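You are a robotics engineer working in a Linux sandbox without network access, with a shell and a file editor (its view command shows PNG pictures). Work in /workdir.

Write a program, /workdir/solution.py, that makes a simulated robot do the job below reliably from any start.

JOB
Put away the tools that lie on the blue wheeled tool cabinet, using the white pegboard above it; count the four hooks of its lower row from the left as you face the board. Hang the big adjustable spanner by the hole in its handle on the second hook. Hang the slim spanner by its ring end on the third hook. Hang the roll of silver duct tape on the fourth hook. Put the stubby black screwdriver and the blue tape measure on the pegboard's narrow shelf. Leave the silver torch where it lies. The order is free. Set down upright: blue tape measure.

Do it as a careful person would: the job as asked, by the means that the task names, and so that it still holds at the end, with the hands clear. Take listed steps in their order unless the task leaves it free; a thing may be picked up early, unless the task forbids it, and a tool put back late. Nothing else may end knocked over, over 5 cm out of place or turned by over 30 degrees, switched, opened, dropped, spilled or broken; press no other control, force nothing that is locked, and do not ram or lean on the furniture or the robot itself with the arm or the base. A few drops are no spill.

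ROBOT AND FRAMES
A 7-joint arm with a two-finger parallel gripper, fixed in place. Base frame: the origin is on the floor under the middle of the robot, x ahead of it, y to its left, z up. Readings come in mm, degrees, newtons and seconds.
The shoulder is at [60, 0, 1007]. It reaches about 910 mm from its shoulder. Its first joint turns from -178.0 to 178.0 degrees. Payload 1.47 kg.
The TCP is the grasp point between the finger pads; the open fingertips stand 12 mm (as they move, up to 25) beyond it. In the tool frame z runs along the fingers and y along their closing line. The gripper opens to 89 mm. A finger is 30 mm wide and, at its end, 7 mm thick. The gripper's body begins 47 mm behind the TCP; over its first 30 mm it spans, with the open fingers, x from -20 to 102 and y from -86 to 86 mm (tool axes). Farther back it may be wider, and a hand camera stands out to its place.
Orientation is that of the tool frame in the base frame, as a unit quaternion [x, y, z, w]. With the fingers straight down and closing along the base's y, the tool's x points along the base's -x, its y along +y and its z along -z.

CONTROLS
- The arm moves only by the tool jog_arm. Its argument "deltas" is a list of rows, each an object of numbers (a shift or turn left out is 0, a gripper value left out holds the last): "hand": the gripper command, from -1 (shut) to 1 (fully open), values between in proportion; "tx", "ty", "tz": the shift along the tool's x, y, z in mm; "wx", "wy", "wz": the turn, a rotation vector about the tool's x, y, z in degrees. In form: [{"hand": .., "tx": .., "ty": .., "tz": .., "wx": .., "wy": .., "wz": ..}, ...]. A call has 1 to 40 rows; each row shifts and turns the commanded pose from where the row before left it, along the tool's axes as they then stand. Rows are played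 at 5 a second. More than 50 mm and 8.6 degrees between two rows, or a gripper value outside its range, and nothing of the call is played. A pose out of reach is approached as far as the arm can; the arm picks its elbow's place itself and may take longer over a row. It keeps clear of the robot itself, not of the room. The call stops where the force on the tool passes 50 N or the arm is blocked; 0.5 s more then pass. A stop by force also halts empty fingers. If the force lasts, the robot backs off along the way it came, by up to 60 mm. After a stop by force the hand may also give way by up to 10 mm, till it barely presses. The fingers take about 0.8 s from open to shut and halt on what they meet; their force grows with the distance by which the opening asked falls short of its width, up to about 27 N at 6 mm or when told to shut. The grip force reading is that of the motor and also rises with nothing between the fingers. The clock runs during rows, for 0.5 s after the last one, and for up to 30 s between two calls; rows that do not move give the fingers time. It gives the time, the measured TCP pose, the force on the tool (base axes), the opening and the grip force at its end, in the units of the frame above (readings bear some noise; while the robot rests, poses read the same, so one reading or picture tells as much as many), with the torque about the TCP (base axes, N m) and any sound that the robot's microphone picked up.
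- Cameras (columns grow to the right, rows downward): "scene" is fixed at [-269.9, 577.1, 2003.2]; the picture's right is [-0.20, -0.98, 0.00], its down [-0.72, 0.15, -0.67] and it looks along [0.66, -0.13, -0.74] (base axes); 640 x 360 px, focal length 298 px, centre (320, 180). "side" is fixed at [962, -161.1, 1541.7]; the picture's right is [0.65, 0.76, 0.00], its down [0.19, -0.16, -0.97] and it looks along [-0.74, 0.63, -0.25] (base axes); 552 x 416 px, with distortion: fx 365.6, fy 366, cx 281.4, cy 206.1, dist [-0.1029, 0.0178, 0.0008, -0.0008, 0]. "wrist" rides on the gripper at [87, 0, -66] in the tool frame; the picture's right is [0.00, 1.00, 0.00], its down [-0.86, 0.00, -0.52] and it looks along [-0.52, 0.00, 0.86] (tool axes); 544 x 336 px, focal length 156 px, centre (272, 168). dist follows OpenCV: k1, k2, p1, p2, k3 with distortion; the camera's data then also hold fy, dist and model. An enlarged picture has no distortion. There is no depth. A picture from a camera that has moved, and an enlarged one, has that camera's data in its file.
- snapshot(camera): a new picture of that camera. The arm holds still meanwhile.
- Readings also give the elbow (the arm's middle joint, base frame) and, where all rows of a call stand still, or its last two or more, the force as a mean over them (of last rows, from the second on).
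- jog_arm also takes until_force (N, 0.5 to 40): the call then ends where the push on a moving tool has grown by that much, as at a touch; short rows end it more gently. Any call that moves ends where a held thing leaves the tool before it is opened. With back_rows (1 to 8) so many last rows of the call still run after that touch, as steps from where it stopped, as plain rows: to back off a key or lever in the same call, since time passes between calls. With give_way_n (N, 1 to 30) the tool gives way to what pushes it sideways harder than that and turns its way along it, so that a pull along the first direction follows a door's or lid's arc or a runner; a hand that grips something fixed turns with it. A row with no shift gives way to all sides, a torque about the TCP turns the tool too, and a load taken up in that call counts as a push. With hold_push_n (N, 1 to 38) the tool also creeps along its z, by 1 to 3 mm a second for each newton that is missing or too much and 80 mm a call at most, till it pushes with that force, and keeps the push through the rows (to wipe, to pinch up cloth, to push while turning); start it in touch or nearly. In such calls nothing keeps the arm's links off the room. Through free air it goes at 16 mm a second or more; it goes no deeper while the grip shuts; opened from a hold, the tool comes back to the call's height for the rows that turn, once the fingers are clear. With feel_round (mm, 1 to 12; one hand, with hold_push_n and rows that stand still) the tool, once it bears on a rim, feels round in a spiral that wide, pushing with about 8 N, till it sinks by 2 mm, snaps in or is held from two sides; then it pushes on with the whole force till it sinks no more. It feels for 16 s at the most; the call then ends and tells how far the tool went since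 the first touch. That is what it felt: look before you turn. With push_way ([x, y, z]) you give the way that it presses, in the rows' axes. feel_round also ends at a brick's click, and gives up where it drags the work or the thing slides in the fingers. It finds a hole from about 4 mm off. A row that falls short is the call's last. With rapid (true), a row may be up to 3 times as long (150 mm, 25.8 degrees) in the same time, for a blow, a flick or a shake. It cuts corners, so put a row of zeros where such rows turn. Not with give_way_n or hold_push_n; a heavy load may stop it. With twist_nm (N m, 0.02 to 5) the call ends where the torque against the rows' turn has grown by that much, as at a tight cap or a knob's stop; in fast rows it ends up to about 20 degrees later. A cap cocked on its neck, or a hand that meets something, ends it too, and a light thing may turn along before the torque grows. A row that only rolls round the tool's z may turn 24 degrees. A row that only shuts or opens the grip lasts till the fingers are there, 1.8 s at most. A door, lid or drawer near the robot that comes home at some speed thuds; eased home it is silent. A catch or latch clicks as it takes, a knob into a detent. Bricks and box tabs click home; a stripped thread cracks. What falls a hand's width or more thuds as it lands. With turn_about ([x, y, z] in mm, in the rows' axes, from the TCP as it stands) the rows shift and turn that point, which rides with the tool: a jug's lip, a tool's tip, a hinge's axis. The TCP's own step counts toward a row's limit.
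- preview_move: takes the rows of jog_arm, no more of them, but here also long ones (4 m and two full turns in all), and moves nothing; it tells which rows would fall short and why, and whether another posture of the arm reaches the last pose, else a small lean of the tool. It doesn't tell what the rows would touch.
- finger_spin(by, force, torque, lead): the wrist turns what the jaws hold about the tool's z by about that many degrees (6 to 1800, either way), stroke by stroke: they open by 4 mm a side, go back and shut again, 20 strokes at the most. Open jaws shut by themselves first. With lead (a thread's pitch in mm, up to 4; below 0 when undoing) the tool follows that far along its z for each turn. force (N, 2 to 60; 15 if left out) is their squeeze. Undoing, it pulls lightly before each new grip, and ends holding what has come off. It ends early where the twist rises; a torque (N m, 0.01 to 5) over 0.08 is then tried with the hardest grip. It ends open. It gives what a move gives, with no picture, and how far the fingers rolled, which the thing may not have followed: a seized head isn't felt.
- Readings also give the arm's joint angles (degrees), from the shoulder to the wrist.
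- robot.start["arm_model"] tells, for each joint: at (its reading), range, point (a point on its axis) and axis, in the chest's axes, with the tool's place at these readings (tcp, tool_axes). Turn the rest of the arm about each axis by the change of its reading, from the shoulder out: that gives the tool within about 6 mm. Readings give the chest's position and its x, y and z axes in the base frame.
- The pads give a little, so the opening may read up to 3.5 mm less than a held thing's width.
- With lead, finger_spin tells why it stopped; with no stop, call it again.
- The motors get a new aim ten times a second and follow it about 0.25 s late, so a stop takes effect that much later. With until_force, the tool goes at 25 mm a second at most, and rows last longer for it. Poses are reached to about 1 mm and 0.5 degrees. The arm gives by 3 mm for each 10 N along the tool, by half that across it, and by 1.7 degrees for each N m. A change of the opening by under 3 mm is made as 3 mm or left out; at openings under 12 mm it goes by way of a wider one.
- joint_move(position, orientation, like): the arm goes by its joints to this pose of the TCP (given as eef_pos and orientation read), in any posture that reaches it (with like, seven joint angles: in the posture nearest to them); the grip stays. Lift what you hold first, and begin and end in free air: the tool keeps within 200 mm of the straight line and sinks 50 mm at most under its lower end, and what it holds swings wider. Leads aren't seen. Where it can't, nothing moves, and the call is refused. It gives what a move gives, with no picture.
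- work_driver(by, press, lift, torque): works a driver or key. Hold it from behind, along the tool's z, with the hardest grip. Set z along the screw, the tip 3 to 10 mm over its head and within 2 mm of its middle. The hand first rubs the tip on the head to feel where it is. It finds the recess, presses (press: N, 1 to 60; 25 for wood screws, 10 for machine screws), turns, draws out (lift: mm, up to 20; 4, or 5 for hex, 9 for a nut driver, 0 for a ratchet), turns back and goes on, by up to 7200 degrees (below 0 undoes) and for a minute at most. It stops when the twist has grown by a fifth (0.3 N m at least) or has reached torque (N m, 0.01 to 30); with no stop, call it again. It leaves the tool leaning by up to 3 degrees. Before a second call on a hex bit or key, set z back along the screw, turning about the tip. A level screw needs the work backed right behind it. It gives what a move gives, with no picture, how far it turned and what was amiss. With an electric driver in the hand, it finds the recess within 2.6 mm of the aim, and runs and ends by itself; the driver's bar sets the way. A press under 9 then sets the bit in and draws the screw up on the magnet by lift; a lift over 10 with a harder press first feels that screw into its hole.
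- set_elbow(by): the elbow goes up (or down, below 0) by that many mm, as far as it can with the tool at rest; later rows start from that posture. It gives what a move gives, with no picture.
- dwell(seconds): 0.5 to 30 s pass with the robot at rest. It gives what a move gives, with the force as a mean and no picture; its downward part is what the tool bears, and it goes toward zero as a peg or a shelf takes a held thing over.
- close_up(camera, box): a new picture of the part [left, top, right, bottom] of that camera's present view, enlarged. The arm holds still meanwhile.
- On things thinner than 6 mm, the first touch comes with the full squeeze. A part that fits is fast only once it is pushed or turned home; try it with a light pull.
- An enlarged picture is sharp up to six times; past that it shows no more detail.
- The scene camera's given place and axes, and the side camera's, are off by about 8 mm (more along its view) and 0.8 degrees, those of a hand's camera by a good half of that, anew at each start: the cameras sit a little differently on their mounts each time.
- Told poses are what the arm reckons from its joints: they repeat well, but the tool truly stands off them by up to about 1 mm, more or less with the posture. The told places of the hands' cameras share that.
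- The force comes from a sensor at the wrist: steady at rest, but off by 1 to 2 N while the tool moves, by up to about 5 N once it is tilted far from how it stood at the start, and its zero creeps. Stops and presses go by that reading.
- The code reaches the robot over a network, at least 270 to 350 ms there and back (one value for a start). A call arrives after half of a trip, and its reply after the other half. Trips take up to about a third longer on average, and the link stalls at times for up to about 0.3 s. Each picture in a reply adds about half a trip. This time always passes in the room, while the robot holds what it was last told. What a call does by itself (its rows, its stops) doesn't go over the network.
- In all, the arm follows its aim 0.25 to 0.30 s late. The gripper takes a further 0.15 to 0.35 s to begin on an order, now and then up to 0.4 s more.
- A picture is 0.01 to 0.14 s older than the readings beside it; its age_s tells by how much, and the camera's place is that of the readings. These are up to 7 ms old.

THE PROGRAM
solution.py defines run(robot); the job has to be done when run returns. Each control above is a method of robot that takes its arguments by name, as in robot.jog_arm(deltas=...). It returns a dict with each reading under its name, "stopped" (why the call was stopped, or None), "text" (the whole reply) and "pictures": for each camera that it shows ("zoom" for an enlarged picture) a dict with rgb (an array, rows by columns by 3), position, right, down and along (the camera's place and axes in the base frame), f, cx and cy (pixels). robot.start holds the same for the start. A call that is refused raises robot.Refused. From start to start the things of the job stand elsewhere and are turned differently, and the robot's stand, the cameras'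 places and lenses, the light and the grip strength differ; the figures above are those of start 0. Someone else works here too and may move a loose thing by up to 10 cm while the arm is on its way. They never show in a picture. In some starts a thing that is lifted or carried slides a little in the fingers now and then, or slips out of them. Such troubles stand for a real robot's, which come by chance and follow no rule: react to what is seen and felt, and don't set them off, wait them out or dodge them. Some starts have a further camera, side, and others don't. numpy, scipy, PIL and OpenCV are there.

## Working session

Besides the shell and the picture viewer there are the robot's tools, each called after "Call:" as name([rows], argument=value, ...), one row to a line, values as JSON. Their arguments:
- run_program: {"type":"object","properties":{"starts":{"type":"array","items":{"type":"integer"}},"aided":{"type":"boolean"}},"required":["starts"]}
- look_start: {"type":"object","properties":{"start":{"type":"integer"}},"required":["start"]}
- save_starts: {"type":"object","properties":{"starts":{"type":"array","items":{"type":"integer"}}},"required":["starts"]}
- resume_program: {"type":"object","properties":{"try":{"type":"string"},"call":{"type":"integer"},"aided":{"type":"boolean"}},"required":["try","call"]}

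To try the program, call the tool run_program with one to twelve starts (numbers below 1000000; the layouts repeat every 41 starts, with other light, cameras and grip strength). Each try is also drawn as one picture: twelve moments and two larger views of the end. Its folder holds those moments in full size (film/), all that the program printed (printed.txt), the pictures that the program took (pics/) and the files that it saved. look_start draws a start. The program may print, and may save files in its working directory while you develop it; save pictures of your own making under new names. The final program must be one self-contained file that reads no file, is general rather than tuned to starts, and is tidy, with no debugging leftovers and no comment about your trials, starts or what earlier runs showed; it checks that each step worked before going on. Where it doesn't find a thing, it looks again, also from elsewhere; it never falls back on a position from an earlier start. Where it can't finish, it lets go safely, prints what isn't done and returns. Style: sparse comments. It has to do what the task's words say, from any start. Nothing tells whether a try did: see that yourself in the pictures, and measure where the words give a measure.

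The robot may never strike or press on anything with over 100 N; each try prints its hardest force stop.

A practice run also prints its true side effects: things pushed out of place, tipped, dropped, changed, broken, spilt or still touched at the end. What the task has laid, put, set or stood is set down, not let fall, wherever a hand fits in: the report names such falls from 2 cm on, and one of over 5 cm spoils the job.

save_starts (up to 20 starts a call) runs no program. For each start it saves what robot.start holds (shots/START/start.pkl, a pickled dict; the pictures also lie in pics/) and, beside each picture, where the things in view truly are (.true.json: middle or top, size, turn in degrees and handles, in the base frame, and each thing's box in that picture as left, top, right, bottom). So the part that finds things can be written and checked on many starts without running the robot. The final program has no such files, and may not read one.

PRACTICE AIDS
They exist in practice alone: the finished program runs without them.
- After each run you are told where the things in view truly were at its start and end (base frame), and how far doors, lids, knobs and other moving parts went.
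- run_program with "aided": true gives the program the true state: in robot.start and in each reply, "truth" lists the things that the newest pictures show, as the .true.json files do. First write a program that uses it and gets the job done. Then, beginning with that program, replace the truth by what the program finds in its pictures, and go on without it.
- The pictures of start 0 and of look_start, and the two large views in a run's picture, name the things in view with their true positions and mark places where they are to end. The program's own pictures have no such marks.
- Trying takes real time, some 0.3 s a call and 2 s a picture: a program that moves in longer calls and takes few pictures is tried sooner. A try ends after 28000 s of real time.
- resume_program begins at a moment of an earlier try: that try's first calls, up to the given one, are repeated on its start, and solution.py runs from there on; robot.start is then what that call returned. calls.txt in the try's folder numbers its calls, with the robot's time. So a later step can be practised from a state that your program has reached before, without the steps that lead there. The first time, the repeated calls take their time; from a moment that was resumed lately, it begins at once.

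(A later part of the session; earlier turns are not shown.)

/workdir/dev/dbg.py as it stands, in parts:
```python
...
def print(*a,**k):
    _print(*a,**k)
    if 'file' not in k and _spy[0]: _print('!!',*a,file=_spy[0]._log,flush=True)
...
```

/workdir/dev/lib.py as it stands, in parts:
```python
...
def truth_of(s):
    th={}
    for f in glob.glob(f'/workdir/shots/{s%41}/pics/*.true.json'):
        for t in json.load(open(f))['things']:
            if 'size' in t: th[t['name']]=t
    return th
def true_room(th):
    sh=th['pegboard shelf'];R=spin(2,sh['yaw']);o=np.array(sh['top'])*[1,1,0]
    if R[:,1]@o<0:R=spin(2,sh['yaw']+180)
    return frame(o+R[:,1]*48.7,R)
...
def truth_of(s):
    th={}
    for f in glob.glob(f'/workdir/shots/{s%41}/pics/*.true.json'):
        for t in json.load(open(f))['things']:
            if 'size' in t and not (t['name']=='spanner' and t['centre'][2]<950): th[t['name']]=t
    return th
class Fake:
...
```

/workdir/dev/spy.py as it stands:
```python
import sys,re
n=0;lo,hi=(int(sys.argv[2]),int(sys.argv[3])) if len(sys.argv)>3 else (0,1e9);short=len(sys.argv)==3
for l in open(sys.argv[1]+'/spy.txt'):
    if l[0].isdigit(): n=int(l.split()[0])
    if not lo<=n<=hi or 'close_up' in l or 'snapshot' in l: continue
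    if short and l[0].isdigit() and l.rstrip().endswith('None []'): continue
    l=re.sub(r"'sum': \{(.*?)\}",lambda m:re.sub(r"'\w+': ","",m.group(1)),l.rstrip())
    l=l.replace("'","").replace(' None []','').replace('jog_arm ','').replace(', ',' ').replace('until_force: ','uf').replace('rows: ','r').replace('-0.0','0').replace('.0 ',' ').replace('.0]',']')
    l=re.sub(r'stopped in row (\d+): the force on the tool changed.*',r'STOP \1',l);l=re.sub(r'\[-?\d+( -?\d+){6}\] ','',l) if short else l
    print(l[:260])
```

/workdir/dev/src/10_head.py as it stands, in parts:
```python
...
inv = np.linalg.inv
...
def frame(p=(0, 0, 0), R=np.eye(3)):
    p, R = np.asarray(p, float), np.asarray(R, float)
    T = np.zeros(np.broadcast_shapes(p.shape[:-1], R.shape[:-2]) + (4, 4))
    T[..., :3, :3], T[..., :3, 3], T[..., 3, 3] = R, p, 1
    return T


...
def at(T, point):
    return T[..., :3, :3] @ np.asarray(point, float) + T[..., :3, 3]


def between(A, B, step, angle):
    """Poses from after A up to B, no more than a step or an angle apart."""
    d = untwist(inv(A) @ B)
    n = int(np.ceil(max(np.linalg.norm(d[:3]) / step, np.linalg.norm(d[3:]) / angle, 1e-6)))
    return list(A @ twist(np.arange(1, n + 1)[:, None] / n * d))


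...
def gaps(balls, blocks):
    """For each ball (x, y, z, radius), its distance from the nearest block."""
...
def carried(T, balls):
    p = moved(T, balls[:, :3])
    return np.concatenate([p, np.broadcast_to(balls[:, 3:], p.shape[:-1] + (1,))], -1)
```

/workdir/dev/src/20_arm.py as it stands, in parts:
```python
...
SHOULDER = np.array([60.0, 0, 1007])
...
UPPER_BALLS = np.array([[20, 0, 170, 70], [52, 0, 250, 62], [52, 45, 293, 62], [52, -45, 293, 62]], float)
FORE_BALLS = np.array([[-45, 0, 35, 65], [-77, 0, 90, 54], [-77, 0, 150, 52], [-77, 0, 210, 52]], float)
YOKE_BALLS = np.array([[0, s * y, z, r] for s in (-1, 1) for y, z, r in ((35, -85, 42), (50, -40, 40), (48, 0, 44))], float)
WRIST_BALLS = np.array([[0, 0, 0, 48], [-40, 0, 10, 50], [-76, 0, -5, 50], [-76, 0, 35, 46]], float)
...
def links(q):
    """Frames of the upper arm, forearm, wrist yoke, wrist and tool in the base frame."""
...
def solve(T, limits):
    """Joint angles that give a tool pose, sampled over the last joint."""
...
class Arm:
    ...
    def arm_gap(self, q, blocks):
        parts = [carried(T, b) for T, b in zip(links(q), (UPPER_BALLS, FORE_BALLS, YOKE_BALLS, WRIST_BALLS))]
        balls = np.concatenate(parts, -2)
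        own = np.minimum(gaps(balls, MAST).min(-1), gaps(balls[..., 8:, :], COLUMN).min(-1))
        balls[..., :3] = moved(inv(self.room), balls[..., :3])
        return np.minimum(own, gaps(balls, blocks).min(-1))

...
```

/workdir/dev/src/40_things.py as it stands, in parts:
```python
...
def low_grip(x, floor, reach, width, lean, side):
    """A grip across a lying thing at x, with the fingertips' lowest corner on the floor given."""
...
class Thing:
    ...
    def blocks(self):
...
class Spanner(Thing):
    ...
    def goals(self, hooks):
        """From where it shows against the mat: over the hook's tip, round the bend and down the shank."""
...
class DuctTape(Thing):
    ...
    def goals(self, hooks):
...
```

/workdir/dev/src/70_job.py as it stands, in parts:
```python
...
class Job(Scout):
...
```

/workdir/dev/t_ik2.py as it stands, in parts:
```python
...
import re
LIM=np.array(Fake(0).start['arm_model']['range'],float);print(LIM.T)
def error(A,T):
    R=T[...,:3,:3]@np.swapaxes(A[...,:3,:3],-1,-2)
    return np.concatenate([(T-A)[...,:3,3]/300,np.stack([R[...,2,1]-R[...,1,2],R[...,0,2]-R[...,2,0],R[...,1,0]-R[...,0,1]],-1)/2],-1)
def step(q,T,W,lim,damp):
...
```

```bash
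cd /workdir/dev; python3 spy.py ../runs/017_start6 160 225 | cut -c1-230 | head -70; python3 t_ik2.py | head -80
```

```text
# fit 67 slim spanner refit<pick<put_away view 44 score 0.84 sight 0.71 [-0.1 0.1 0 0 0 -0.1]
# fit 68 slim spanner refit<pick<put_away view 44 score 0.84 sight 0.71 [-0.2 0.1 0 0 0 -0.1]
161 set_width<pick {r1 -1.0} -> 467 [-2.1 -246.8 989.6] [-72 20 86 119 -51 42 57] F [-0.8 -0.1 0.6] w 13.6
# fit 69 slim spanner on_mat<sight<pick view 45 score 0.82 sight 0.51 [-0.2 2 0 0 0 -0.9]
163 pick<put_away {r9 12.8 0 -87.2 0 0 0.0} -> 470.3 [-9.5 -277.8 1071.4] [-92 24 112 116 -48 55 54] F [0.3 0 -1.5] w 13.6
164 travel<present {r12 92.1 127.4 -195.7 4 -5 -9.8} -> 473.7 [107.1 -313.2 1293.2] [-87 26 112 73 -36 92 18] F [-0.3 0 -0.8] w 13.6
165 travel<present {r2 -5.5 8.1 -43.8 3 0.5 -4.5} -> 475 [114 -336.5 1331.1] [-86 26 114 65 -34 98 11] F [-0.3 -0.1 -1.1] w 13.6
# fit 70 slim spanner refit<check_hold<present view 46 score 0.78 sight 0.51 [0.2 0.1 0 0.1 0 0.1]
# fit 71 slim spanner refit<check_hold<present view 46 score 0.78 sight 0.49 [1.5 0.1 3 0 0.7 0.1]
167 thread<hang {r10 163.9 1.5 13.2 -0.8 37 -0.2} -> 478.7 [113 -202.9 1431.8] [-75 28 103 67 -46 56 14] F [-0.4 -0.6 -1.2] w 13.6
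168 thread<hang {uf4 r3 16.1 0.8 19.8 0.2 -0.2 0.3} -> 480.8 [113.5 -177.9 1438.3] [-60 30 91 56 -47 59 12] F [0.3 0.1 -0.2] w 13.6
169 thread<hang {r1 -1.4 -0.1 0.8 -0.1 0.1 0.0} -> 481.8 [114 -177.8 1435.9] [-60 30 92 56 -47 59 12] F [-0.3 0.1 -0.9] w 13.6
170 thread<hang {uf3 r17 -19.5 -0.5 27.5 0 0.2 -0.1} -> 486.1 [114.1 -163.3 1406.4] [-65 31 94 64 -50 53 16] F [0.2 0.3 -0.3] w 13.6
171 shift<thread {uf2.5 r9 -7.5 -0.1 -4.4 0 0 0} -> 488.3 [113.4 -166.3 1404] [-67 31 95 66 -49 52 16] F [0.1 0.1 -0.8] w 13.6 STOP 7
172 thread<hang {r1 3.2 0.1 2.3 0.5 -0.5 -0.2} -> 489.4 [113.6 -163 1405.7] [-64 31 93 63 -49 54 15] F [0.1 -0.2 -0.7] w 13.6
173 rest<ease_along dwell {seconds: 0.5} -> 490.7 [113.7 -162.9 1405.4] [-64 31 93 63 -49 54 15] F [0 0 -0.6] w 13.6
174 ease_along<hang {uf6 r8 -9.7 -0.3 10.3 -0.3 8.2 -0.1} -> 493.2 [114.5 -157.7 1392.4] [-76 31 97 77 -53 37 21] F [-0.2 0.2 -0.8] w 13.6
175 ease_along<hang {uf6 r8 -10.4 -1.1 10.2 0 8 -0.1} -> 495.6 [113.3 -150.5 1379.8] [-80 30 94 85 -60 22 30] F [0.1 0.2 -0.7] w 13.6
176 ease_along<hang {uf6 r8 -10.8 0.1 9.6 0 8.3 0.1} -> 498.1 [113.3 -142.2 1367.8] [-77 24 80 88 -69 3 46] F [-0.2 0.2 -0.9] w 13.6
177 ease_along<hang {uf6 r7 -8.2 0.2 9.1 -0.4 6.9 0} -> 500.5 [113.4 -133.6 1359.6] [-64 22 65 76 -123 -3 103] F [-0.4 0 -0.7] w 13.6
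178 ease_along<hang {uf6 r7 -8.5 0.1 9.8 0 6.9 -0.3} -> 502.8 [113.2 -123.8 1351.8] [-71 36 86 80 -150 10 112] F [0.1 -0.2 -0.6] w 13.6
179 ease_along<hang {uf6 r7 -8.3 0.2 10.4 0.1 7.1 0} -> 505.1 [113.4 -111.7 1346.4] [-69 48 94 82 -168 19 116] F [-0.4 0.1 -0.5] w 13.6
180 ease_along<hang {uf6 r7 -9.1 0.1 9.1 -0.3 6.8 -0.1} -> 507.5 [113.9 -100.1 1341.5] [-57 84 117 84 -175 26 76] F [-0.2 0.4 -1.1] w 13.6
181 ease_along<hang {uf6 r3 -2.8 -0.4 3.3 0.2 0.7 0.1} -> 509 [114 -95.8 1340.5] [-53 90 122 82 -175 26 66] F [0.1 0.4 -0.6] w 13.6
182 ease_along<hang {uf6 r3 -2.4 -0.5 3.2 0.2 0.8 0.1} -> 510.8 [117.9 -99.3 1348] [-51 92 125 82 -174 25 61] F [-0.3 -0.8 0.6] w 13.6 stopped in row 3: the arm was blocked (forearm on something outside); the commanded pose is now
183 ease_along<hang {uf6 r7 -10.6 -4.6 3.1 0.2 0.1 0.7} -> 513.7 [120.2 -98.6 1348.2] [-53 90 123 82 -175 25 64] F [0 0 -1.4] w 13.6 stopped in row 7: the arm was blocked (forearm on something outside); the commanded pose is now t
184 ease_along<hang {uf6 r7 -10.4 -7 2.4 0.4 0.1 1.3} -> 515.7 [122.2 -101 1350.1] [-51 93 126 82 -174 25 60] F [-0.1 0.4 -7.2] w 14 STOP 6
185 ease_along<hang {uf6 r9 -13.9 -9 3.5 0.4 0 0.8} -> 517.6 [120.2 -101.5 1350.2] [-51 93 126 82 -174 25 60] F [-0.1 -0.3 -5.1] w 14 STOP 5
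!! slim spanner: it binds on the hook
186 back_out<deliver {uf20 r40 48.2 -7.3 -120.3 0.7 -53.6 1.2} -> 526.4 [116 -210.9 1421.1] [-59 56 133 69 -93 81 24] F [-0.2 0 -1.2] w 13.6 None [the forearm leant on something up to 43 N hardest press of base trunk or arm so far
187 back_out<deliver {uf20 r8 -29.7 -0.5 -23.8 0 0 0.0} -> 528.9 [115.9 -246 1407] [-66 60 138 81 -92 83 28] F [0 -0.1 -1.1] w 13.6 None [hardest press of base trunk or arm so far: 54 N stops so far: 2]
188 travel<present {r7 -120.6 -10.1 -12.5 1.8 -36.9 -0.9} -> 531.2 [114 -337.1 1330.9] [-62 47 134 62 -71 118 24] F [-0.3 0.4 -1] w 13.6 None [hardest press of base trunk or arm so far: 54 N stops so far: 2]
# fit 72 slim spanner refit<check_hold<present view 47 score 0.72 sight 0.49 [1.7 -1.6 -1.9 -0.1 -1.1 0.8]
# fit 73 slim spanner refit<check_hold<present view 47 score 0.78 sight 0.48 [4.9 -1.6 4.1 -0.1 1.2 0.9]
190 travel<present {r3 3.3 0.4 4.9 -0.8 -1.3 1.1} -> 533.8 [113.1 -331.5 1328.3] [-60 45 131 59 -70 118 23] F [-0.3 -0.2 -0.9] w 13.6 None [hardest press of base trunk or arm so far: 54 N stops so far: 2]
# fit 74 slim spanner refit<check_hold<present view 48 score 0.78 sight 0.48 [0.1 0.3 -0.1 0.1 -0.1 0]
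# fit 75 slim spanner refit<check_hold<present view 48 score 0.78 sight 0.48 [0.3 0.3 0.1 0.3 0.5 0.1]
192 thread<hang {r10 167.1 -0.5 7.5 0.6 37.1 -0.1} -> 537.6 [112.6 -196.9 1432.7] [-54 51 128 60 -91 81 22] F [0.5 0.2 -1.4] w 13.6 None [hardest press of base trunk or arm so far: 54 N stops so far: 2]
193 thread<hang {uf4 r3 16.5 0.8 19.3 0 0 0.1} -> 539.5 [114.4 -172.5 1437.6] [-46 48 123 49 -91 80 17] F [-0.2 -0.4 -0.9] w 13.6 None [hardest press of base trunk or arm so far: 54 N stops so far: 2]
194 thread<hang {r1 0.3 -0.9 0.4 -0.1 0 0.0} -> 540.5 [114 -171.4 1437.2] [-46 48 122 49 -91 80 17] F [0 -0.3 -0.8] w 13.6 None [hardest press of base trunk or arm so far: 54 N stops so far: 2]
195 thread<hang {uf3 r17 -19.6 -0.4 27.6 -0.1 0 0.0} -> 544.9 [113 -158 1406.1] [-50 52 122 58 -91 77 21] F [0 0.2 -0.9] w 13.6 None [hardest press of base trunk or arm so far: 54 N stops so far: 2]
196 shift<thread {uf2.5 r9 -7.6 0 -4.2 0 0 0.0} -> 547.1 [113.5 -161.3 1404] [-52 53 123 60 -91 77 22] F [-0.3 0.8 -0.6] w 13.6 STOP 7
197 thread<hang {r1 4.4 0 2.6 0 0 -0.1} -> 548.3 [113.1 -157.3 1406.8] [-50 52 122 57 -91 76 21] F [-0.2 0.5 -1.1] w 13.6 None [hardest press of base trunk or arm so far: 54 N stops so far: 2]
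198 rest<ease_along dwell {seconds: 0.5} -> 549.6 [113.2 -157.2 1407] [-50 52 122 57 -91 77 21] F [-0.1 0.3 -1.2] w 13.6 None [hardest press of base trunk or arm so far: 54 N stops so far: 2]
199 ease_along<hang {uf6 r8 -9.4 0.3 10.4 0.1 8 0} -> 552.1 [112.7 -151.9 1393.6] [-58 58 123 72 -96 66 28] F [-0.2 0 -0.6] w 13.6 None [hardest press of base trunk or arm so far: 54 N stops so far: 2]
200 ease_along<hang {uf6 r7 -9.1 0.8 9.7 0.1 8.1 0.2} -> 554.4 [113.1 -145.2 1381.9] [-63 63 122 81 -104 55 35] F [-0.5 0.3 -1.1] w 13.6 None [hardest press of base trunk or arm so far: 54 N stops so far: 2]
201 ease_along<hang {uf6 r7 -9.6 0.4 9.3 0 7.9 -0.1} -> 556.7 [114.4 -137.3 1370.7] [-65 67 120 86 -115 47 42] F [-0.2 0.3 -1] w 13.6 None [hardest press of base trunk or arm so far: 54 N stops so far: 2]
202 ease_along<hang {uf6 r6 -7.1 -0.9 8.9 0.1 7.1 -0.2} -> 558.8 [113.4 -128.4 1362.9] [-65 70 117 88 -126 40 49] F [0.2 0.5 -0.6] w 13.6 None [hardest press of base trunk or arm so far: 54 N stops so far: 2]
203 ease_along<hang {uf6 r6 -7.1 0.2 9 -0.4 7 0.2} -> 560.9 [113.3 -119.6 1357.3] [-63 74 116 88 -140 35 57] F [-0.3 0.4 -1.2] w 13.6 None [hardest press of base trunk or arm so far: 54 N stops so far: 2]
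204 ease_along<hang {uf6 r7 -8.6 0.2 9.8 0.2 7.2 -0.1} -> 563.1 [113.9 -108 1351] [-60 80 117 86 -156 31 64] F [-0.1 0.1 -1] w 13.6 None [hardest press of base trunk or arm so far: 54 N stops so far: 2]
205 ease_along<hang {uf6 r6 -8.1 -0.4 8.7 0.2 6.7 0.1} -> 565.2 [112.6 -97 1345.7] [-55 86 119 83 -172 27 70] F [-0.3 0.4 -1.3] w 13.6 None [hardest press of base trunk or arm so far: 54 N stops so far: 2]
206 ease_along<hang {uf6 r2 -1.7 0.9 3.5 0.1 0.7 0.1} -> 566.5 [114.2 -93.3 1346.2] [-54 86 120 81 -172 26 70] F [-0.1 0.4 -1.3] w 13.6 None [hardest press of base trunk or arm so far: 54 N stops so far: 2]
207 ease_along<hang {uf6 r3 -2.9 -0.7 3.3 -0.2 1.1 -0.4} -> 568.1 [113.5 -88.7 1344.1] [-51 89 122 80 -175 25 67] F [0 0.2 -0.9] w 13.6 None [hardest press of base trunk or arm so far: 54 N stops so far: 2]
208 ease_along<hang {uf6 r2 -1.4 0 3.4 0 0.4 0.1} -> 569.5 [118 -90 1351.2] [-49 91 126 79 -175 25 62] F [0.6 0.2 -2.1] w 14 stopped in row 2: the arm was blocked (forearm on something outside); the commanded pose is now the measu
209 ease_along<hang {uf6 r5 -8.4 -4.5 1.5 0.6 -0.1 0.5} -> 571.3 [116.2 -90.1 1351.4] [-49 91 125 79 -175 25 62] F [0.5 1.1 -3.2] w 13.6 STOP 5
210 ease_along<hang {uf6 r5 -8.6 -2.7 1.5 0.2 -0.4 0.7} -> 573.2 [117.1 -89.5 1351] [-49 91 125 78 -175 24 62] F [-0.7 0.4 -3.1] w 13.6 None [the forearm leant on something up to 31 N hardest press of base trunk or arm so far: 54 
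211 ease_along<hang {uf6 r6 -10.3 -3.6 4.5 -0.1 0.4 0.2} -> 574.8 [119.8 -88.4 1351.3] [-49 91 126 78 -175 24 62] F [-0.6 0.1 -3.5] w 14 stopped in row 4: the arm was blocked (forearm on something outside); the commanded pose is n
212 ease_along<hang {uf6 r7 -10.1 -6.3 3.3 0.1 0.4 0.5} -> 576.3 [121.7 -88.8 1352.9] [-49 91 126 78 -175 24 60] F [-0.9 0.2 -3.2] w 14 stopped in row 4: the arm was blocked (forearm on something outside); the commanded pose is no
213 ease_along<hang {uf6 r8 -11.6 -8.3 3 0.2 0.2 1.5} -> 577.8 [123.2 -88.8 1354.7] [-49 91 126 77 -174 24 59] F [-0.6 0.1 -2.8] w 14 stopped in row 4: the arm was blocked (forearm on something outside); the commanded pose is now 
214 ease_along<hang {uf6 r9 -13.1 -9.9 2.2 0.2 0.2 2.2} -> 579.4 [126 -90.3 1356.8] [-49 91 126 78 -175 24 60] F [-0.2 -0.7 0.2] w 13.6 STOP 4
!! slim spanner: it binds on the hook
215 back_out<deliver {uf20 r40 58.6 -13 -115 0.3 -55 1.7} -> 580.9 [119.7 -94.7 1359.2] [-49 92 127 79 -175 24 61] F [-0.2 0.3 -0.4] w 0 stopped in row 4: the held thing left the tool; the commanded pose is now the measured one [t
!! slim spanner: it slipped out of the fingers
216 set_width<recover {r1 -0.2} -> 582.6 [121.9 -95.2 1361.7] [-49 92 127 79 -175 24 61] F [-0.3 0.1 -0.3] w 34.8 None [the forearm leant on something up to 44 N hardest press of base trunk or arm so far: 54 N stops so far: 6]
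217 travel<reach {r12 10.1 12.9 -116.5 -9.6 -64 -11.7} -> 586.4 [123.1 -307 1340.9] [-76 60 142 94 -89 96 32] F [-0.7 -0.4 -0.3] w 34.8 None [the forearm leant on something up to 18 N hardest press of base trunk or arm so far: 54 
218 travel<reach {r3 -84.3 -31.8 9.6 1.2 -18.3 -5.4} -> 587.9 [100.4 -358.4 1270.3] [-76 58 142 96 -76 110 32] F [0.1 0.2 -0.4] w 34.8 None [hardest press of base trunk or arm so far: 54 N stops so far: 6]
222 travel<reach {r7 -12.1 -250.2 -35.9 9.8 5.4 7.2} -> 591.7 [-152.8 -388.3 1263.7] [-57 45 136 98 -69 99 64] F [0.4 0.4 -0.3] w 34.8 None [hardest press of base trunk or arm so far: 54 N stops so far: 6]
# fit 76 slim spanner survey<recover view 49 score 0.87 sight 1.00 [0.3 -1 0 0 0 0.1]
# fit 77 torch on_mat<survey<recover view 49 score 0.79 sight 1.00 [-1.9 -0.3 0 0 0 -0.1]
[[-175. -116. -175.   -3. -175.  -95. -175.]
 [ 175.  118.  175.  181.  175.  178.  175.]]
[1. 1. 1. 1. 1. 1. 1.] [5, 31, 63, 8, 16, 6, 3, 3, 2, 3, 2, 1, 1, 4, 2, 103, 3, 114, 21, 1, 28, 1, 108] 4.191676556604627
[0.5 0.5 0.5 0.5 1.  1.  1. ] [35, 30, 29, 204, 12, 173, 118, 4, 2, 4, 21, 12, 4, 6, 6, 217, 9, 22, 21, 6, 28, 3, 107] 21.00175087801849
[1.  1.  1.  1.  0.5 0.5 0.5] [120, 66, 84, 31, 151, 6, 17, 5, 2, 1, 11, 32, 8, 119, 5, 182, 7, 165, 20, 4, 28, 6, 109] 20.227164709644946
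015_start2 179 
 [[  36   -3    5   72    4   59   -3  999   37   -3    4   72    4   59   -3]
 [  36   -2    5   71    4   59   -4  999   37   -2    4   71    4   59   -4]
 [  37  -12    5   98    8   26   -7  999   38  -12    4   98    8   26   -7]
 [  50  -11   -4  111   22   -4  -22  999   49  -11   -4  111   21   -4  -21]
 [ 105   -5  -61  115   -3  -30   -2  999  111   -7  -65  115    0  -30   -6]
 [ 101   12  -70  111  -14  -44   26  999  105   16  -78  111  -16  -45   33]
 [  96   17  -68  109  -13  -47   29  999   99   21  -75  109  -15  -48   35]
 [  95   19  -66  108  -13  -48   30  999   98   23  -73  108  -14  -49   36]
 [ 116   -6  -71  127   -2  -52   -4  999  134   12 -102  126  -11  -54   22]]
016_start1 185 
 [[  98   23  -34   64  -39   29   52  999   99   23  -35   64  -38   29   52]
 [  98   23  -34   65  -39   29   52  999   99   23  -35   65  -38   29   52]
 [ 100   23  -39   68  -46   24   61  999  101   23  -40   68  -45   24   61]
 [ 107   30  -55   69  -65   12   88  999  108   30  -56   69  -64   11   87]
 [ 110   47  -78   62  -87    5  132  999  111   49  -81   62  -84    3  132]
 [ 110   51  -82   60  -92    6  144  999  110   53  -86   60  -88    4  144]
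 [ 105   17  -34   87 -128   38  136  999  130   54  -97   78 -113    4  169]]
017_start23 194 
 [[  33    0   15   77   -5   42    5  999   33    0   15   77   -5   42    5]
 [  33    0   15   76   -5   42    5  999   33    0   15   76   -5   42    5]
 [  32   -4   15   89   -5   25    6  999   33   -4   14   89   -5   25    6]
 [  18   -2   24  101  -37   -6   38  999   22   -2   21  103  -29   -6   30]
 [   6    3   42   86 -164    9  161  999  -14    5   63   86 -162   10  157]
 [   6    6   44   96 -175   34  170  999  -26   30   90   97 -172   37  139]
 [   7    9   44   95 -175   38  167  999  -16  100  118  111 -172   46   64]
 [  49    8   -1   94 -175   39  175  999   48    8    1   94 -172   39  172]
 [  49    8   -1   94 -175   40  175  999   48    8    1   94 -172   40  172]]
017_start6 182 
 [[ -65   31   94   64  -50   53   16  999  -65   30   93   64  -49   52   16]
 [ -64   31   93   63  -49   54   15  999  -64   31   93   63  -48   54   15]
 [ -76   31   97   77  -53   37   21  999  -76   31   97   77  -53   37   21]
 [ -77   24   80   88  -69    3   46  999  -78   24   81   88  -69    3   46]
 [ -71   36   86   80 -150   10  112  999   17  -17  -18  122 -166   32  154]
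 [ -57   84  117   84 -175   26   76  999  -14   12   13   85 -172   30  172]]
017_start7 154 
 [[ 134    8 -136   74    6   59    0  999  137    8 -138   74    5   59    0]
 [ 134    8 -136   74    6   60    0  999  137    8 -138   74    5   60    0]
 [ 135   16 -140   89   15   44   -6  999  138   15 -142   89   13   44   -5]
 [ 141   20 -143  108   28   12  -16  999  144   19 -146  108   24   11  -13]
 [ 172   10 -163  115   30  -17  -26  999  168   10 -160  115   28  -17  -23]
 [ 170   -1 -163  116   10  -42   -9  999  172   -1 -165  116   10  -42   -9]
 [ 170   -4 -162  114   10  -44  -10  999  172   -4 -164  114   10  -44  -10]
 [ 162   -7 -153  112   10  -46  -12  999  172   -7 -164  112    9  -46  -10]
 [ 150   -9 -139  112   11  -47  -16  999  172   -7 -164  112    9  -46  -10]]
017_start8 173 
 [[  39    2   10   76   -4   43    5  999   39    2   10   76   -4   43    5]
 [  39    2   10   75   -4   43    5  999   39    2   10   75   -4   43    5]
 [  38   -2    9   88   -5   26    6  999   38   -2    9   88   -5   26    6]
 [  34   -1   10  100  -26   -2   26  999   34   -1   10  100  -24   -2   24]
 [  25    6   22   82 -160    5  157  999   25    6   22   82 -161    5  158]
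 [  24    7   26   87 -171   18  168  999   24    7   26   87 -171   18  168]
 [  24    9   26   87 -172   21  168  999   24    9   26   87 -172   21  168]
 [  24    9   26   87 -172   23  168  999   24    9   26   87 -172   23  168]
 [  42   -5    6  106 -174   28  175  999  -59   15  114  107 -169   30  155]]
```

```bash
cd /workdir; grep -h joint_move runs/*/spy.txt | cut -c1-330 | head -20; grep -l joint_move dev/*.py; cat dev/t_ik.py | head -40; cat dev/build.sh; grep -h "ease_along<hang" runs/01[5-7]*/spy.txt | wc -l
```

```text
1 joint_move {'position': [291.1, -274.8, 1359.3], 'like': [46.1, -24.0, -48.3, 58.1, -39.3, 124.2, -141.0]} -> 5.0 [290.9, -274.8, 1359.2] [44.2, -22.9, -48.8, 58.0, -37.4, 123.6, -142.0] F [0.5, -0.1, 0.8] [0.04, 0.08, -0.02] w 88.8 0.2 None []
3 joint_move {'position': [432.2, -241.7, 1371.2], 'like': [33.2, -26.6, -43.3, 77.0, -17.8, 85.3, -120.8]} -> 8.9 [432.0, -242.2, 1370.6] [32.7, -26.6, -43.2, 77.2, -17.6, 85.0, -121.0] F [-1.3, 0.3, 1.3] [0.0, -0.05, 0.0] w 88.8 0.0 None []
4 joint_move {'position': [501.3, -221.6, 1410.9], 'like': [22.2, -30.4, -37.9, 95.9, 1.7, 46.9, -99.5]} -> 11.0 [501.3, -221.6, 1410.4] [-24.8, -20.4, -10.0, 94.0, 35.0, 53.9, -119.3] F [-2.7, -0.4, 1.3] [0.04, -0.01, 0.07] w 88.8 0.0 None []
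5 joint_move {'position': [484.2, -279.1, 1426.6], 'like': [11.2, -34.1, -32.4, 114.9, 21.3, 8.6, -78.2]} -> 12.9 [484.1, -279.4, 1426.1] [-49.4, -25.8, 7.1, 108.7, 78.1, 31.5, -113.1] F [-2.1, -1.2, 2.0] [0.08, 0.28, 0.25] w 88.8 0.1 None []
6 joint_move {'position': [368.2, -371.4, 1362.6], 'like': [0.3, -37.9, -27.0, 133.8, 40.9, -29.8, -57.0]} -> 15.4 [367.9, -371.5, 1362.1] [19.4, -44.2, -33.7, 129.9, 53.6, -39.1, -78.9] F [0.2, -2.2, 2.7] [0.24, 0.27, 0.2] w 88.8 0.1 None []
8 joint_move {'position': [367.1, -363.3, 1377.5], 'like': [9.5, -35.1, -25.4, 125.7, 61.2, -41.4, -110.0]} -> 17.7 [367.0, -363.5, 1377.7] [4.8, -33.9, -23.0, 126.2, 60.7, -39.3, -107.3] F [1.2, -2.6, 3.0] [0.3, 0.25, 0.1] w 88.8 0.2 None []
9 joint_move {'position': [381.4, -360.2, 1369.3], 'like': [-0.3, -26.0, -17.1, 121.5, 68.8, -43.7, -141.0]} -> 19.4 [381.1, -360.7, 1369.0] [-4.5, -25.6, -14.3, 121.7, 69.3, -41.9, -140.3] F [1.3, -2.3, 2.5] [0.29, 0.17, 0.02] w 88.8 0.1 None []
11 joint_move {'position': [449.6, -356.2, 1457.5], 'like': [13.6, -19.2, -36.3, 115.8, 27.4, -40.6, -145.6]} -> 22.4 [450.6, -355.9, 1458.1] [8.6, -17.9, -33.0, 115.9, 26.4, -40.1, -142.6] F [1.4, -3.0, 2.6] [0.08, 0.16, 0.16] w 88.8 0.1 None []
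12 joint_move {'position': [543.5, -273.6, 1475.3], 'like': [31.7, -12.8, -58.2, 109.8, -14.4, -39.4, -151.0]} -> 24.3 [543.8, -273.5, 1475.7] [26.7, -11.1, -54.9, 109.6, -15.2, -39.7, -148.3] F [-1.1, -3.5, 1.5] [-0.16, 0.24, 0.48] w 88.8 0.0 None []
13 joint_move {'position': [617.9, -170.9, 1399.9], 'like': [49.8, -6.4, -80.2, 103.9, -56.3, -38.1, -156.3]} -> 26.1 [618.2, -171.6, 1400.7] [47.5, -3.6, -80.3, 103.0, -56.5, -40.2, -153.0] F [-3.4, -2.7, 1.3] [-0.07, 0.28, 0.36] w 88.8 0.1 None []
14 joint_move {'position': [630.0, -137.8, 1279.2], 'like': [67.9, 0.1, -102.2, 97.9, -98.1, -36.9, -161.7]} -> 28.0 [630.2, -137.7, 1279.2] [54.2, -1.2, -87.4, 97.9, -99.4, -35.6, -161.3] F [-3.3, -0.8, 1.2] [0.03, 0.06, 0.1] w 88.8 0.1 None []
15 joint_move {'position': [574.6, -211.3, 1223.9], 'like': [86.0, 6.5, -124.2, 92.0, -140.0, -35.6, -167.0]} -> 29.9 [574.3, -211.7, 1223.9] [80.8, 7.4, -120.4, 92.2, -137.2, -36.5, -169.0] F [-1.7, -0.4, 2.2] [0.12, 0.15, 0.11] w 88.8 0.1 None []
16 joint_move {'position': [515.4, -328.0, 1185.6], 'like': [76.8, 25.2, -123.6, 110.9, -148.0, -9.3, -158.6]} -> 31.7 [515.2, -327.9, 1185.6] [78.1, 24.8, -124.4, 111.3, -148.4, -8.5, -158.7] F [1.0, -1.6, 2.8] [0.37, 0.29, 0.04] w 88.8 0.1 None []
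17 joint_move {'position': [414.3, -389.7, 1219.2], 'like': [72.8, 43.0, -126.7, 129.6, -158.8, 18.0, -148.2]} -> 33.3 [414.5, -390.1, 1219.3] [76.6, 39.9, -129.4, 130.3, -154.7, 19.7, -155.5] F [1.9, -3.1, 2.9] [0.31, 0.11, -0.1] w 88.8 0.0 None []
joint_move {'position': [412.6, -381.4, 1266.5], 'like': [56.8, 54.2, -112.5, 141.4, -158.9, 65.1, -141.0]} REFUSED it found no way there; nothing moved from [76.6, 39.9, -129.4, 130.3, -154.7, 19.7, -155.5]
joint_move {'position': [412.6, -381.4, 1266.5], 'like': [56.8, 54.2, -112.5, 141.4, -158.9, 65.1, -141.0]} REFUSED it found no way there; nothing moved from [76.6, 39.9, -129.4, 130.3, -154.7, 19.7, -155.5]
joint_move {'position': [412.6, -381.4, 1266.5], 'like': [56.8, 54.2, -112.5, 141.4, -158.9, 65.1, -141.0]} REFUSED it found no way there; nothing moved from [76.6, 39.9, -129.4, 130.3, -154.7, 19.7, -155.5]
dev/ex1.py
dev/exlib.py
exec(open('/workdir/dev/lib.py').read())
import re
def jac(q):
    T=links(q)[4];Ts=links(q+np.eye(7)*0.01)[4]
    return np.array([np.r_[(t[:3,3]-T[:3,3])/1000,Rotation.from_matrix(t[:3,:3]@T[:3,:3].T).as_rotvec()] for t in Ts]).T/np.radians(0.01)
def err(q,T):
    A=links(q)[4];return np.r_[(T[:3,3]-A[:3,3])/1000,Rotation.from_matrix(T[:3,:3]@A[:3,:3].T).as_rotvec()]
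def manip(q): J=jac(q);return np.sqrt(np.linalg.det(J@J.T))
def follow(q,T1,n=12):
    T0=links(q)[4];d=untwist(inv(T0)@T1)
    for k in range(1,n+1):
        T=T0@twist(d*k/n)
        for _ in range(2): q=q+np.degrees(np.linalg.pinv(jac(q))@err(q,T))
    return q
if __name__=='__main__':
  D=[]
  for run in sorted(glob.glob('/workdir/runs/01[5-7]*')):
    last=None
    for l in open(run+'/spy.txt'):
        m=re.match(r'(\d+) (\S+) (\S+) (.*)-> ([\d.]+) \[.*?\] (\[.*?\]) F',l)
        if not m: continue
        q=np.array(eval(m.group(6)),float)
        if last is not None and m.group(2).startswith(('ease_along','shift<lower','rest','set_width','back_out<let')) and 'leant' not in l:
            rows=re.search(r"'rows': (\d+)",l);D.append((os.path.basename(run),int(m.group(1)),m.group(2),int(rows.group(1)) if rows else 0,last,q))
        last=q
  pickle.dump(D,open('ik.pkl','wb'))
  for run,n,w,rows,a,b in D:
    if not w.startswith(('ease','back')): continue
    p=follow(a,links(b)[4]);N=np.linalg.svd(jac(p))[2][-1];N*=np.sign(N@(links(p+N)[1][2,3]-links(p)[1][2,3])*N@N) if False else np.sign(links(p+N)[1][2,3]-links(p)[1][2,3])
    d=(b-p)@N
    if abs(d)>8: print(run[4:],n,w[:8],rows,a.astype(int),'up',d.round(),'N',N.round(1),'dmanip',round((manip(p+N)-manip(p-N))*1e4,1),'manip',round(manip(p),3),'centre',round(-p@N))
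#!/bin/sh
cd /workdir/dev
if [ "$1" = final ]; then cat src/*.py > ../solution.py; else cat src/*.py dbg.py > ../solution.py; fi
python3 -m py_compile ../solution.py && rm -rf ../__pycache__ && wc -l ../solution.py
215
```

```bash
cd /workdir/dev; cat > t_hang.py <<'EOF'
exec(open('/workdir/dev/lib.py').read())
LIM=np.array(Fake(0).start['arm_model']['range'],float)
src=open('t_ik2.py').read();exec(src[src.index('def error'):src.index('seqs=[]')])
def follow(q,poses):
    out=[q]
    for a,b in zip(poses,poses[1:]):
        for T in between(a,b,8,2): q=step(q,T,np.ones(7),LIM,1e-8);out.append(q)
    return np.array(out)
for s in map(int,sys.argv[1:]):
    th=truth_of(s);J=Job(Fake(s));A=J.arm;A.room=true_room(th);J.hooks[:,2]=1422
    bl=J.blocks();print(s,at(inv(A.room),SHOULDER).round())
    for t in J.things[:2]:
        for lean in (0,20,40):
            hold=low_grip(t.balance,0.5-t.height,5,t.width,lean,1)
            path=[T@hold for T in t.goals(J.hooks)[0][0]];path.append(path[-1]@frame((0,0,-70)))
            q=solve(A.room@path[0],A.limits);q=q[(A.arm_gap(q,bl)>8)&(links(q)[1][:,2,3]>1150)&(q[:,5]>0)]
            q=q[np.cos(np.radians(q[:,0]-np.degrees(np.arctan2(*(A.room@path[0])[1::-1,3]))))>-2]
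            sw=(inv(A.room)@links(q)[1])[:,0,3];q=q[q[:,1]>0];sw=(inv(A.room)@links(q)[1])[:,0,3];q=q[np.argsort(sw)]
            q=q[np.linspace(0,len(q)-1,min(len(q),14)).astype(int)]
            t0=time.time();tr=follow(q,A.room@np.array(path));dt=time.time()-t0
            g=gaps(np.concatenate([carried(inv(A.room)@T,b) for T,b in zip(links(tr),(UPPER_BALLS,FORE_BALLS,YOKE_BALLS,WRIST_BALLS))],-2),bl).min((0,2))
            print(f'  {t.name[:4]} lean {lean:2d} {dt:.2f}s',' '.join(f'{a:4.0f}:{b:<4.0f}{"*" if c>172 else " "}' for a,b,c in zip(q[:,4],g,np.abs(tr[:,:,4]).max(0))))
EOF
python3 t_hang.py 6 23 8 2 7 1 3 4 5 11 13
```

```text
6 [  50. -816. 1007.]
  adju lean  0 0.02s 
  adju lean 20 0.02s 
  adju lean 40 0.03s   75:15     105:-46     45:63  *   29:103     19:97       9:156   -159:-12 * -152:-12 * -137:-10 *  -21:156   -116:15  *  -35:102    -48:156    -72:154 *
  slim lean  0 0.02s 
  slim lean 20 0.04s   44:147     36:14  *   29:14  *  136:12  *   17:144    151:12  *   11:147      1:147     -4:102    -15:147    -21:147   -146:-63   -138:14  *  -42:14  *
  slim lean 40 0.04s   76:98  *   55:112 *  104:17  *  113:5   *  125:-8  *   24:75     138:-25 *   -5:112 *  -15:109 *  -25:71     -39:15  *  -48:-65 *  -57:-65 *  -82:-65 *
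23 [ 142. -783. 1007.]
  adju lean  0 0.02s 
  adju lean 20 0.02s 
  adju lean 40 0.03s -164:-5  * -160:-5  * -157:-5  * -149:-5  * -145:-8  * -141:-6  * -132:1   * -127:8   * -114:30  * -104:58  *  -43:156    -53:156    -76:149    -66:156  
  slim lean  0 0.02s 
  slim lean 20 0.04s   68:88      52:147     40:147    121:-52     27:147     15:147      4:147     -7:147    -18:147   -129:-61 *  -31:147    -40:147    -83:47     -67:110  
  slim lean 40 0.04s  105:-65 *  112:-65 *    9:69     -12:114 *  -18:111 *  -24:111 *  -31:111 * -118:-37 * -112:-44 *  -41:111 *  -45:61  *  -53:47  *  -62:15  *  -68:-8  *
8 [ 142. -783. 1007.]
  adju lean  0 0.02s 
  adju lean 20 0.02s 
  adju lean 40 0.03s -164:-5  * -160:-5  * -157:-5  * -149:-5  * -145:-8  * -141:-6  * -132:1   * -127:8   * -114:30  * -104:58  *  -43:156    -53:156    -76:149    -66:156  
  slim lean  0 0.02s 
  slim lean 20 0.04s   68:88      52:147     40:147    121:-52     27:147     15:147      4:147     -7:147    -18:147   -129:-61 *  -31:147    -40:147    -83:47     -67:110  
  slim lean 40 0.04s  105:-65 *  112:-65 *    9:69     -12:114 *  -18:111 *  -24:111 *  -31:111 * -118:-37 * -112:-44 *  -41:111 *  -45:61  *  -53:47  *  -62:15  *  -68:-8  *
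2 [  92. -733. 1007.]
  adju lean  0 0.02s 
  adju lean 20 0.03s -150:-61 * -146:-60 * -137:-58 * -126:-44     -4:172     -8:172    -11:172    -15:172    -22:172    -30:172    -71:139    -38:172    -43:172    -48:172  
  adju lean 40 0.02s -107:-10 *  -92:35  *  -88:53  *  -73:127 *
  slim lean  0 0.02s 
  slim lean 20 0.04s   58:99      71:34      41:147     34:147     27:147     21:147      6:147 *   -8:147    -17:147    -26:90     -33:147    -40:147    -79:-10    -62:60   
  slim lean 40 0.04s   96:-46 *   17:18  *  -13:76     -16:76     -21:76     -27:76     -30:75     -36:-65 *  -39:-65 *  -45:-65 *  -52:-65 *  -56:-65 *  -60:-65 *  -71:-65 *
7 [ 150. -716. 1007.]
  adju lean  0 0.02s 
  adju lean 20 0.03s   98:-19    116:-61     48:172     31:172     21:172     17:172     13:172   -135:-34 *    1:172   -106:47     -16:172    -24:172    -34:172    -45:172  
  adju lean 40 0.03s   73:-33    162:-65   -165:-35 * -158:-35 * -148:-35 * -141:-33 * -134:-28 * -120:-7  * -106:25  *  -19:156    -39:156    -74:147    -50:157    -60:156  
  slim lean  0 0.02s 
  slim lean 20 0.04s   65:23      72:-7      84:-45     36:147     30:147     19:147     10:147     -6:147    -14:147   -104:-62    -32:147    -76:-3     -68:34     -57:93   
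  slim lean 40 0.04s   70:-65 *   65:-65 *   77:-65 *   53:-65 *  -20:76     -25:113 *  -31:109 *  -34:114 *  -40:73  *  -46:111 *  -49:115 *  -76:-7  *  -60:94  *  -65:50  *
1 [ 192. -834. 1007.]
  adju lean  0 0.02s 
  adju lean 20 0.02s 
  adju lean 40 0.03s -164:52  * -159:52  * -154:52  * -149:49  * -143:52  * -130:64  *  -21:156   -122:76  *  -26:156   -110:99  *  -37:156    -43:156    -50:156    -70:156  
  slim lean  0 0.02s 
  slim lean 20 0.02s 
  slim lean 40 0.04s  105:-54 *  121:-54 *    1:112 *  -12:46    -142:-7  * -138:-6  * -134:-4  *  -30:73     -34:112 *  -38:112 *  -42:112 *  -51:112 *  -56:112 *  -70:112 *
3 [ -92. -733. 1007.]
  adju lean  0 0.02s 
  adju lean 20 0.03s   60:90      72:26      44:172     37:172     31:172     22:172     13:172      5:172    -19:172    -25:172    -34:172    -44:172    -66:64     -61:96   
  adju lean 40 0.03s   66:-65 *   61:-65 *   79:-65 *   50:-65 *   44:-65 *   35:-65 *   29:104     23:103    -36:57  *  -42:54  *  -48:119 *  -52:-46 *  -74:9   *  -68:36  *
  slim lean  0 0.02s 
  slim lean 20 0.04s   53:147     61:147     72:146     22:139    108:2   *    6:147    134:-52 *   -5:147     -9:147    -13:147    -25:147    -39:126   -122:-65    -68:42   
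  slim lean 40 0.04s   61:112 *   74:112 *   43:111     29:111     13:111    124:-38 *  133:-51 *  141:-56 *   -5:111    154:-54 *  160:-54 *  -40:76     -52:-44 *  -75:-61 *
4 [ 107. -733. 1007.]
  adju lean  0 0.02s 
  adju lean 20 0.03s   76:48     116:-61     43:172     29:172     17:172   -152:-62 * -143:-60 * -132:-51 *   -1:172     -9:172    -16:172    -28:172    -37:172    -48:172  
  adju lean 40 0.03s   85:-41     55:36      39:104     26:100   -167:-57 * -158:-57 * -148:-57 * -138:-55 * -130:-48 * -121:-32 * -109:-7  *  -35:156    -46:157    -59:156  
  slim lean  0 0.02s 
  slim lean 20 0.04s   63:65      53:123     81:-13     33:147     27:147     21:146 *   12:5   *   -3:147    -17:147    -26:147   -101:-55    -40:147    -79:-7     -62:65   
  slim lean 40 0.04s   67:41  *   62:81  *   82:-22 *   47:-65 *   40:-65 *   37:-65 *   28:-65 *   22:-65 *  -13:72     -36:-65 *  -42:-65 *  -53:-65 *  -79:-54 *  -71:-27 *
5 [ -92. -733. 1007.]
  adju lean  0 0.02s 
  adju lean 20 0.03s   60:90      72:26      44:172     37:172     31:172     22:172     13:172      5:172    -19:172    -25:172    -34:172    -44:172    -66:64     -61:96   
  adju lean 40 0.03s   66:-65 *   61:-65 *   79:-65 *   50:-65 *   44:-65 *   35:-65 *   29:104     23:103    -36:57  *  -42:54  *  -48:119 *  -52:-46 *  -74:9   *  -68:36  *
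  slim lean  0 0.02s 
  slim lean 20 0.04s   53:147     61:147     72:146     22:139    108:2   *    6:147    134:-52 *   -5:147     -9:147    -13:147    -25:147    -39:126   -122:-65    -68:42   
  slim lean 40 0.04s   61:112 *   74:112 *   43:111     29:111     13:111    124:-38 *  133:-51 *  141:-56 *   -5:111    154:-54 *  160:-54 *  -40:76     -52:-44 *  -75:-61 *
11 [   7. -733. 1007.]
  adju lean  0 0.02s 
  adju lean 20 0.03s   72:34      53:128     41:172     30:172     21:172     12:172      3:172   -122:-59    -15:172    -93:-0     -27:172    -37:172    -64:115    -53:172  
  adju lean 40 0.03s   76:-34     59:36  *   48:64  *   38:96      29:95      20:102     12:96       4:97    -120:-62 * -103:-37 *  -38:156    -77:49  *  -70:90  *  -65:126 *
  slim lean  0 0.02s 
  slim lean 20 0.04s   59:134     48:147     74:58      32:147     22:95      19:147     12:147    127:-62 *  -15:147    -22:147    -32:147    -43:136    -53:92     -73:9    
  slim lean 40 0.04s   62:112 *   58:112 *   50:112 *   87:9   *   36:111     30:111     24:111    122:-62 *   -4:111    -10:111    -39:71     -49:-65 *  -62:-65 *  -73:-65 *
13 [ 293. -733. 1007.]
  adju lean  0 0.02s 
  adju lean 20 0.02s 
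  adju lean 40 0.03s -160:24  * -154:24  * -148:22  * -141:30  * -134:47  * -124:69  * -111:106 *  -69:156    -56:156  
  slim lean  0 0.02s 
  slim lean 20 0.04s  111:-65      7:147      3:147   -137:-52 * -132:-37 * -126:-22 * -119:-10 * -109:5   *  -18:126    -26:147    -34:147    -38:147    -61:147    -54:147  
  slim lean 40 0.04s -154:-61 * -151:-61 * -144:-60 * -137:-50 * -129:-29 * -121:-17 * -109:8   *  -99:35  *  -33:111    -39:111    -81:105 *  -51:111    -71:112 *  -65:112 *
```

```bash
cd /workdir; ls runs | tail -8; for r in $(ls runs | tail -3); do echo $r; cat runs/$r/printed.txt | cut -c1-260 | head -20; done; grep -h "# move" runs/01[5-7]*/spy.txt | grep spanner | cut -c1-120
```

```text
016_start5
017_start11
017_start13
017_start23
017_start6
017_start7
017_start8
018_start6
017_start7
All five tools are put away.
017_start8
adjustable spanner: it slipped out of the fingers
All five tools are put away.
018_start6
507.5 [775.6, -64.3, 1341.3] [-57.1, 83.6, 116.9, 83.5, -175.2, 25.9, 75.7] [256.0, -217.1, 1063.1] [0.4, 0.2, -1.1] None chest axes: [[1.0, 0.0, 0.0], [0.0, 1.0, 0.0], [0.0, 0.0, 1.0]]
508.7 [775.6, -64.3, 1341.1] [-57.2, 83.6, 116.8, 83.5, -175.2, 25.8, 75.8] [256.0, -217.1, 1063.1] [0.3, 0.1, -1.0] None chest axes: [[1.0, 0.0, 0.0], [0.0, 1.0, 0.0], [0.0, 0.0, 1.0]]
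510.1 [779.9, -64.3, 1340.2] [-52.7, 90.2, 122.4, 82.3, -175.3, 25.5, 65.9] [273.0, -205.9, 1033.9] [0.7, 0.0, -0.9] None chest axes: [[1.0, 0.0, 0.0], [0.0, 1.0, 0.0], [0.0, 0.0, 1.0]]
511.6 [777.2, -69.1, 1347.4] [-51.1, 92.3, 125.2, 82.2, -175.9, 26.1, 62.0] [278.2, -202.0, 1025.0] [-1.1, 0.0, 0.0] stopped in row 3: the arm was blocked (forearm on something outside); the commanded pose is now the measured one stopped in row 3: the arm was 
512.7 [777.7, -67.1, 1346.8] [-51.1, 92.2, 125.1, 81.9, -175.3, 25.4, 61.8] [277.9, -202.1, 1025.9] [0.2, -0.4, -1.2] None stops so far: 1
514.0 [776.3, -71.1, 1350.3] [-51.0, 92.3, 125.6, 81.9, -175.2, 25.6, 60.8] [277.9, -202.1, 1025.9] [-1.0, 0.0, 0.3] stopped in row 2: the force on the tool changed by as much as was asked; the commanded pose now lies on the row's line, as far along as the too
515.1 [776.8, -69.4, 1349.5] [-51.0, 92.3, 125.5, 81.9, -175.3, 25.6, 60.9] [277.9, -200.9, 1026.0] [0.4, 0.3, -0.7] None stops so far: 1
516.4 [774.2, -74.9, 1353.8] [-51.0, 92.6, 126.3, 82.0, -175.6, 25.9, 59.8] [278.0, -201.7, 1025.0] [-0.7, -0.7, -2.5] stopped in row 2: the arm was blocked (forearm on something outside); the commanded pose is now the measured one stopped in row 2: the arm wa
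# move adjustable spanner 44  grip z [-0.5, 0.0, -0.87] w 22.0 44.0 goal [-114.0, -65.0, 1421.0] 1s
# move slim spanner 148  grip z [-0.34, 0.0, -0.94] w 13.0 35.0 goal [114.0, -54.0, 1421.0] 1s
# move adjustable spanner 145  grip z [-0.64, 0.0, -0.77] w 22.0 44.0 goal [-114.0, -65.0, 1421.0] 3s
# move adjustable spanner 189  grip z [-0.5, 0.0, -0.87] w 22.0 32.0 goal [-114.0, -65.0, 1421.0] 2s
# move slim spanner 261 turning grip z [0.0, 0.0, -1.0] w 13.0 35.0 goal [-26.0, -209.0, 964.0] 17s
# move slim spanner 117  grip z [-0.5, 0.0, -0.87] w 13.0 35.0 goal [114.0, -54.0, 1421.0] 1s
# move adjustable spanner 55  grip z [-0.34, 0.0, -0.94] w 22.0 44.0 goal [-114.0, -65.0, 1421.0] 1s
# move slim spanner 117  grip z [-0.5, 0.0, -0.87] w 13.0 35.0 goal [114.0, -54.0, 1421.0] 1s
# move adjustable spanner 44  grip z [-0.5, 0.0, -0.87] w 22.0 44.0 goal [-114.0, -65.0, 1420.0] 1s
# move slim spanner 74  grip z [-0.34, 0.0, -0.94] w 13.0 35.0 goal [114.0, -54.0, 1420.0] 1s
# move slim spanner 85  grip z [-0.5, 0.0, -0.87] w 13.0 35.0 goal [114.0, -54.0, 1420.0] 2s
# move adjustable spanner 65  grip z [-0.5, 0.0, -0.87] w 22.0 44.0 goal [-114.0, -65.0, 1421.0] 1s
# move adjustable spanner 56  grip z [-0.34, 0.0, -0.94] w 22.0 44.0 goal [-114.0, -65.0, 1421.0] 1s
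# move slim spanner 208  grip z [-0.17, 0.0, -0.98] w 13.0 35.0 goal [114.0, -54.0, 1421.0] 1s
# move adjustable spanner 44  grip z [-0.34, 0.0, -0.94] w 22.0 44.0 goal [-114.0, -65.0, 1421.0] 1s
# move adjustable spanner 29  grip z [-0.34, 0.0, -0.94] w 22.0 44.0 goal [-114.0, -65.0, 1421.0] 1s
# move slim spanner 99  grip z [-0.5, 0.0, -0.87] w 13.0 35.0 goal [114.0, -54.0, 1421.0] 2s
# move slim spanner 64  grip z [-0.34, 0.0, -0.94] w 13.0 35.0 goal [114.0, -54.0, 1421.0] 1s
# move slim spanner 62  grip z [-0.34, 0.0, -0.94] w 13.0 35.0 goal [114.0, -54.0, 1421.0] 1s
# move slim spanner 74  grip z [-0.34, 0.0, -0.94] w 13.0 35.0 goal [114.0, -54.0, 1421.0] 1s
# move adjustable spanner 185  grip z [-0.64, 0.0, -0.77] w 22.0 44.0 goal [-114.0, -65.0, 1420.0] 2s
# move adjustable spanner 186  grip z [-0.64, 0.0, -0.77] w 22.0 44.0 goal [-114.0, -65.0, 1420.0] 4s
# move slim spanner 138  grip z [-0.34, 0.0, -0.94] w 13.0 35.0 goal [114.0, -54.0, 1420.0] 2s
# move slim spanner 114  grip z [-0.34, 0.0, -0.94] w 13.0 35.0 goal [114.0, -54.0, 1420.0] 2s
# move adjustable spanner 113  grip z [-0.5, 0.0, -0.87] w 22.0 44.0 goal [-114.0, -65.0, 1421.0] 2s
# move adjustable spanner 111  grip z [-0.5, 0.0, -0.87] w 22.0 44.0 goal [-114.0, -65.0, 1421.0] 3s
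# move slim spanner 107  grip z [-0.5, 0.0, -0.87] w 13.0 35.0 goal [114.0, -54.0, 1421.0] 2s
# move adjustable spanner 104  grip z [-0.5, 0.0, -0.87] w 22.0 44.0 goal [-114.0, -65.0, 1422.0] 2s
# move slim spanner 216 turning grip z [-0.17, 0.0, -0.98] w 13.0 35.0 goal [20.0, -165.0, 964.0] 25s
# move slim spanner 106  grip z [-0.5, 0.0, -0.87] w 13.0 35.0 goal [114.0, -54.0, 1422.0] 1s
# move adjustable spanner 103  grip z [-0.34, 0.0, -0.94] w 22.0 44.0 goal [-114.0, -65.0, 1421.0] 3s
# move slim spanner 86  grip z [-0.34, 0.0, -0.94] w 13.0 35.0 goal [114.0, -54.0, 1421.0] 2s
# move adjustable spanner 205 turning grip z [-0.17, 0.0, -0.98] w 22.0 44.0 goal [-24.0, -150.0, 964.0] 30s
# move adjustable spanner 105  grip z [-0.5, 0.0, -0.87] w 22.0 44.0 goal [-114.0, -65.0, 1420.0] 2s
# move slim spanner 100  grip z [-0.34, 0.0, -0.94] w 13.0 35.0 goal [114.0, -54.0, 1420.0] 1s
```

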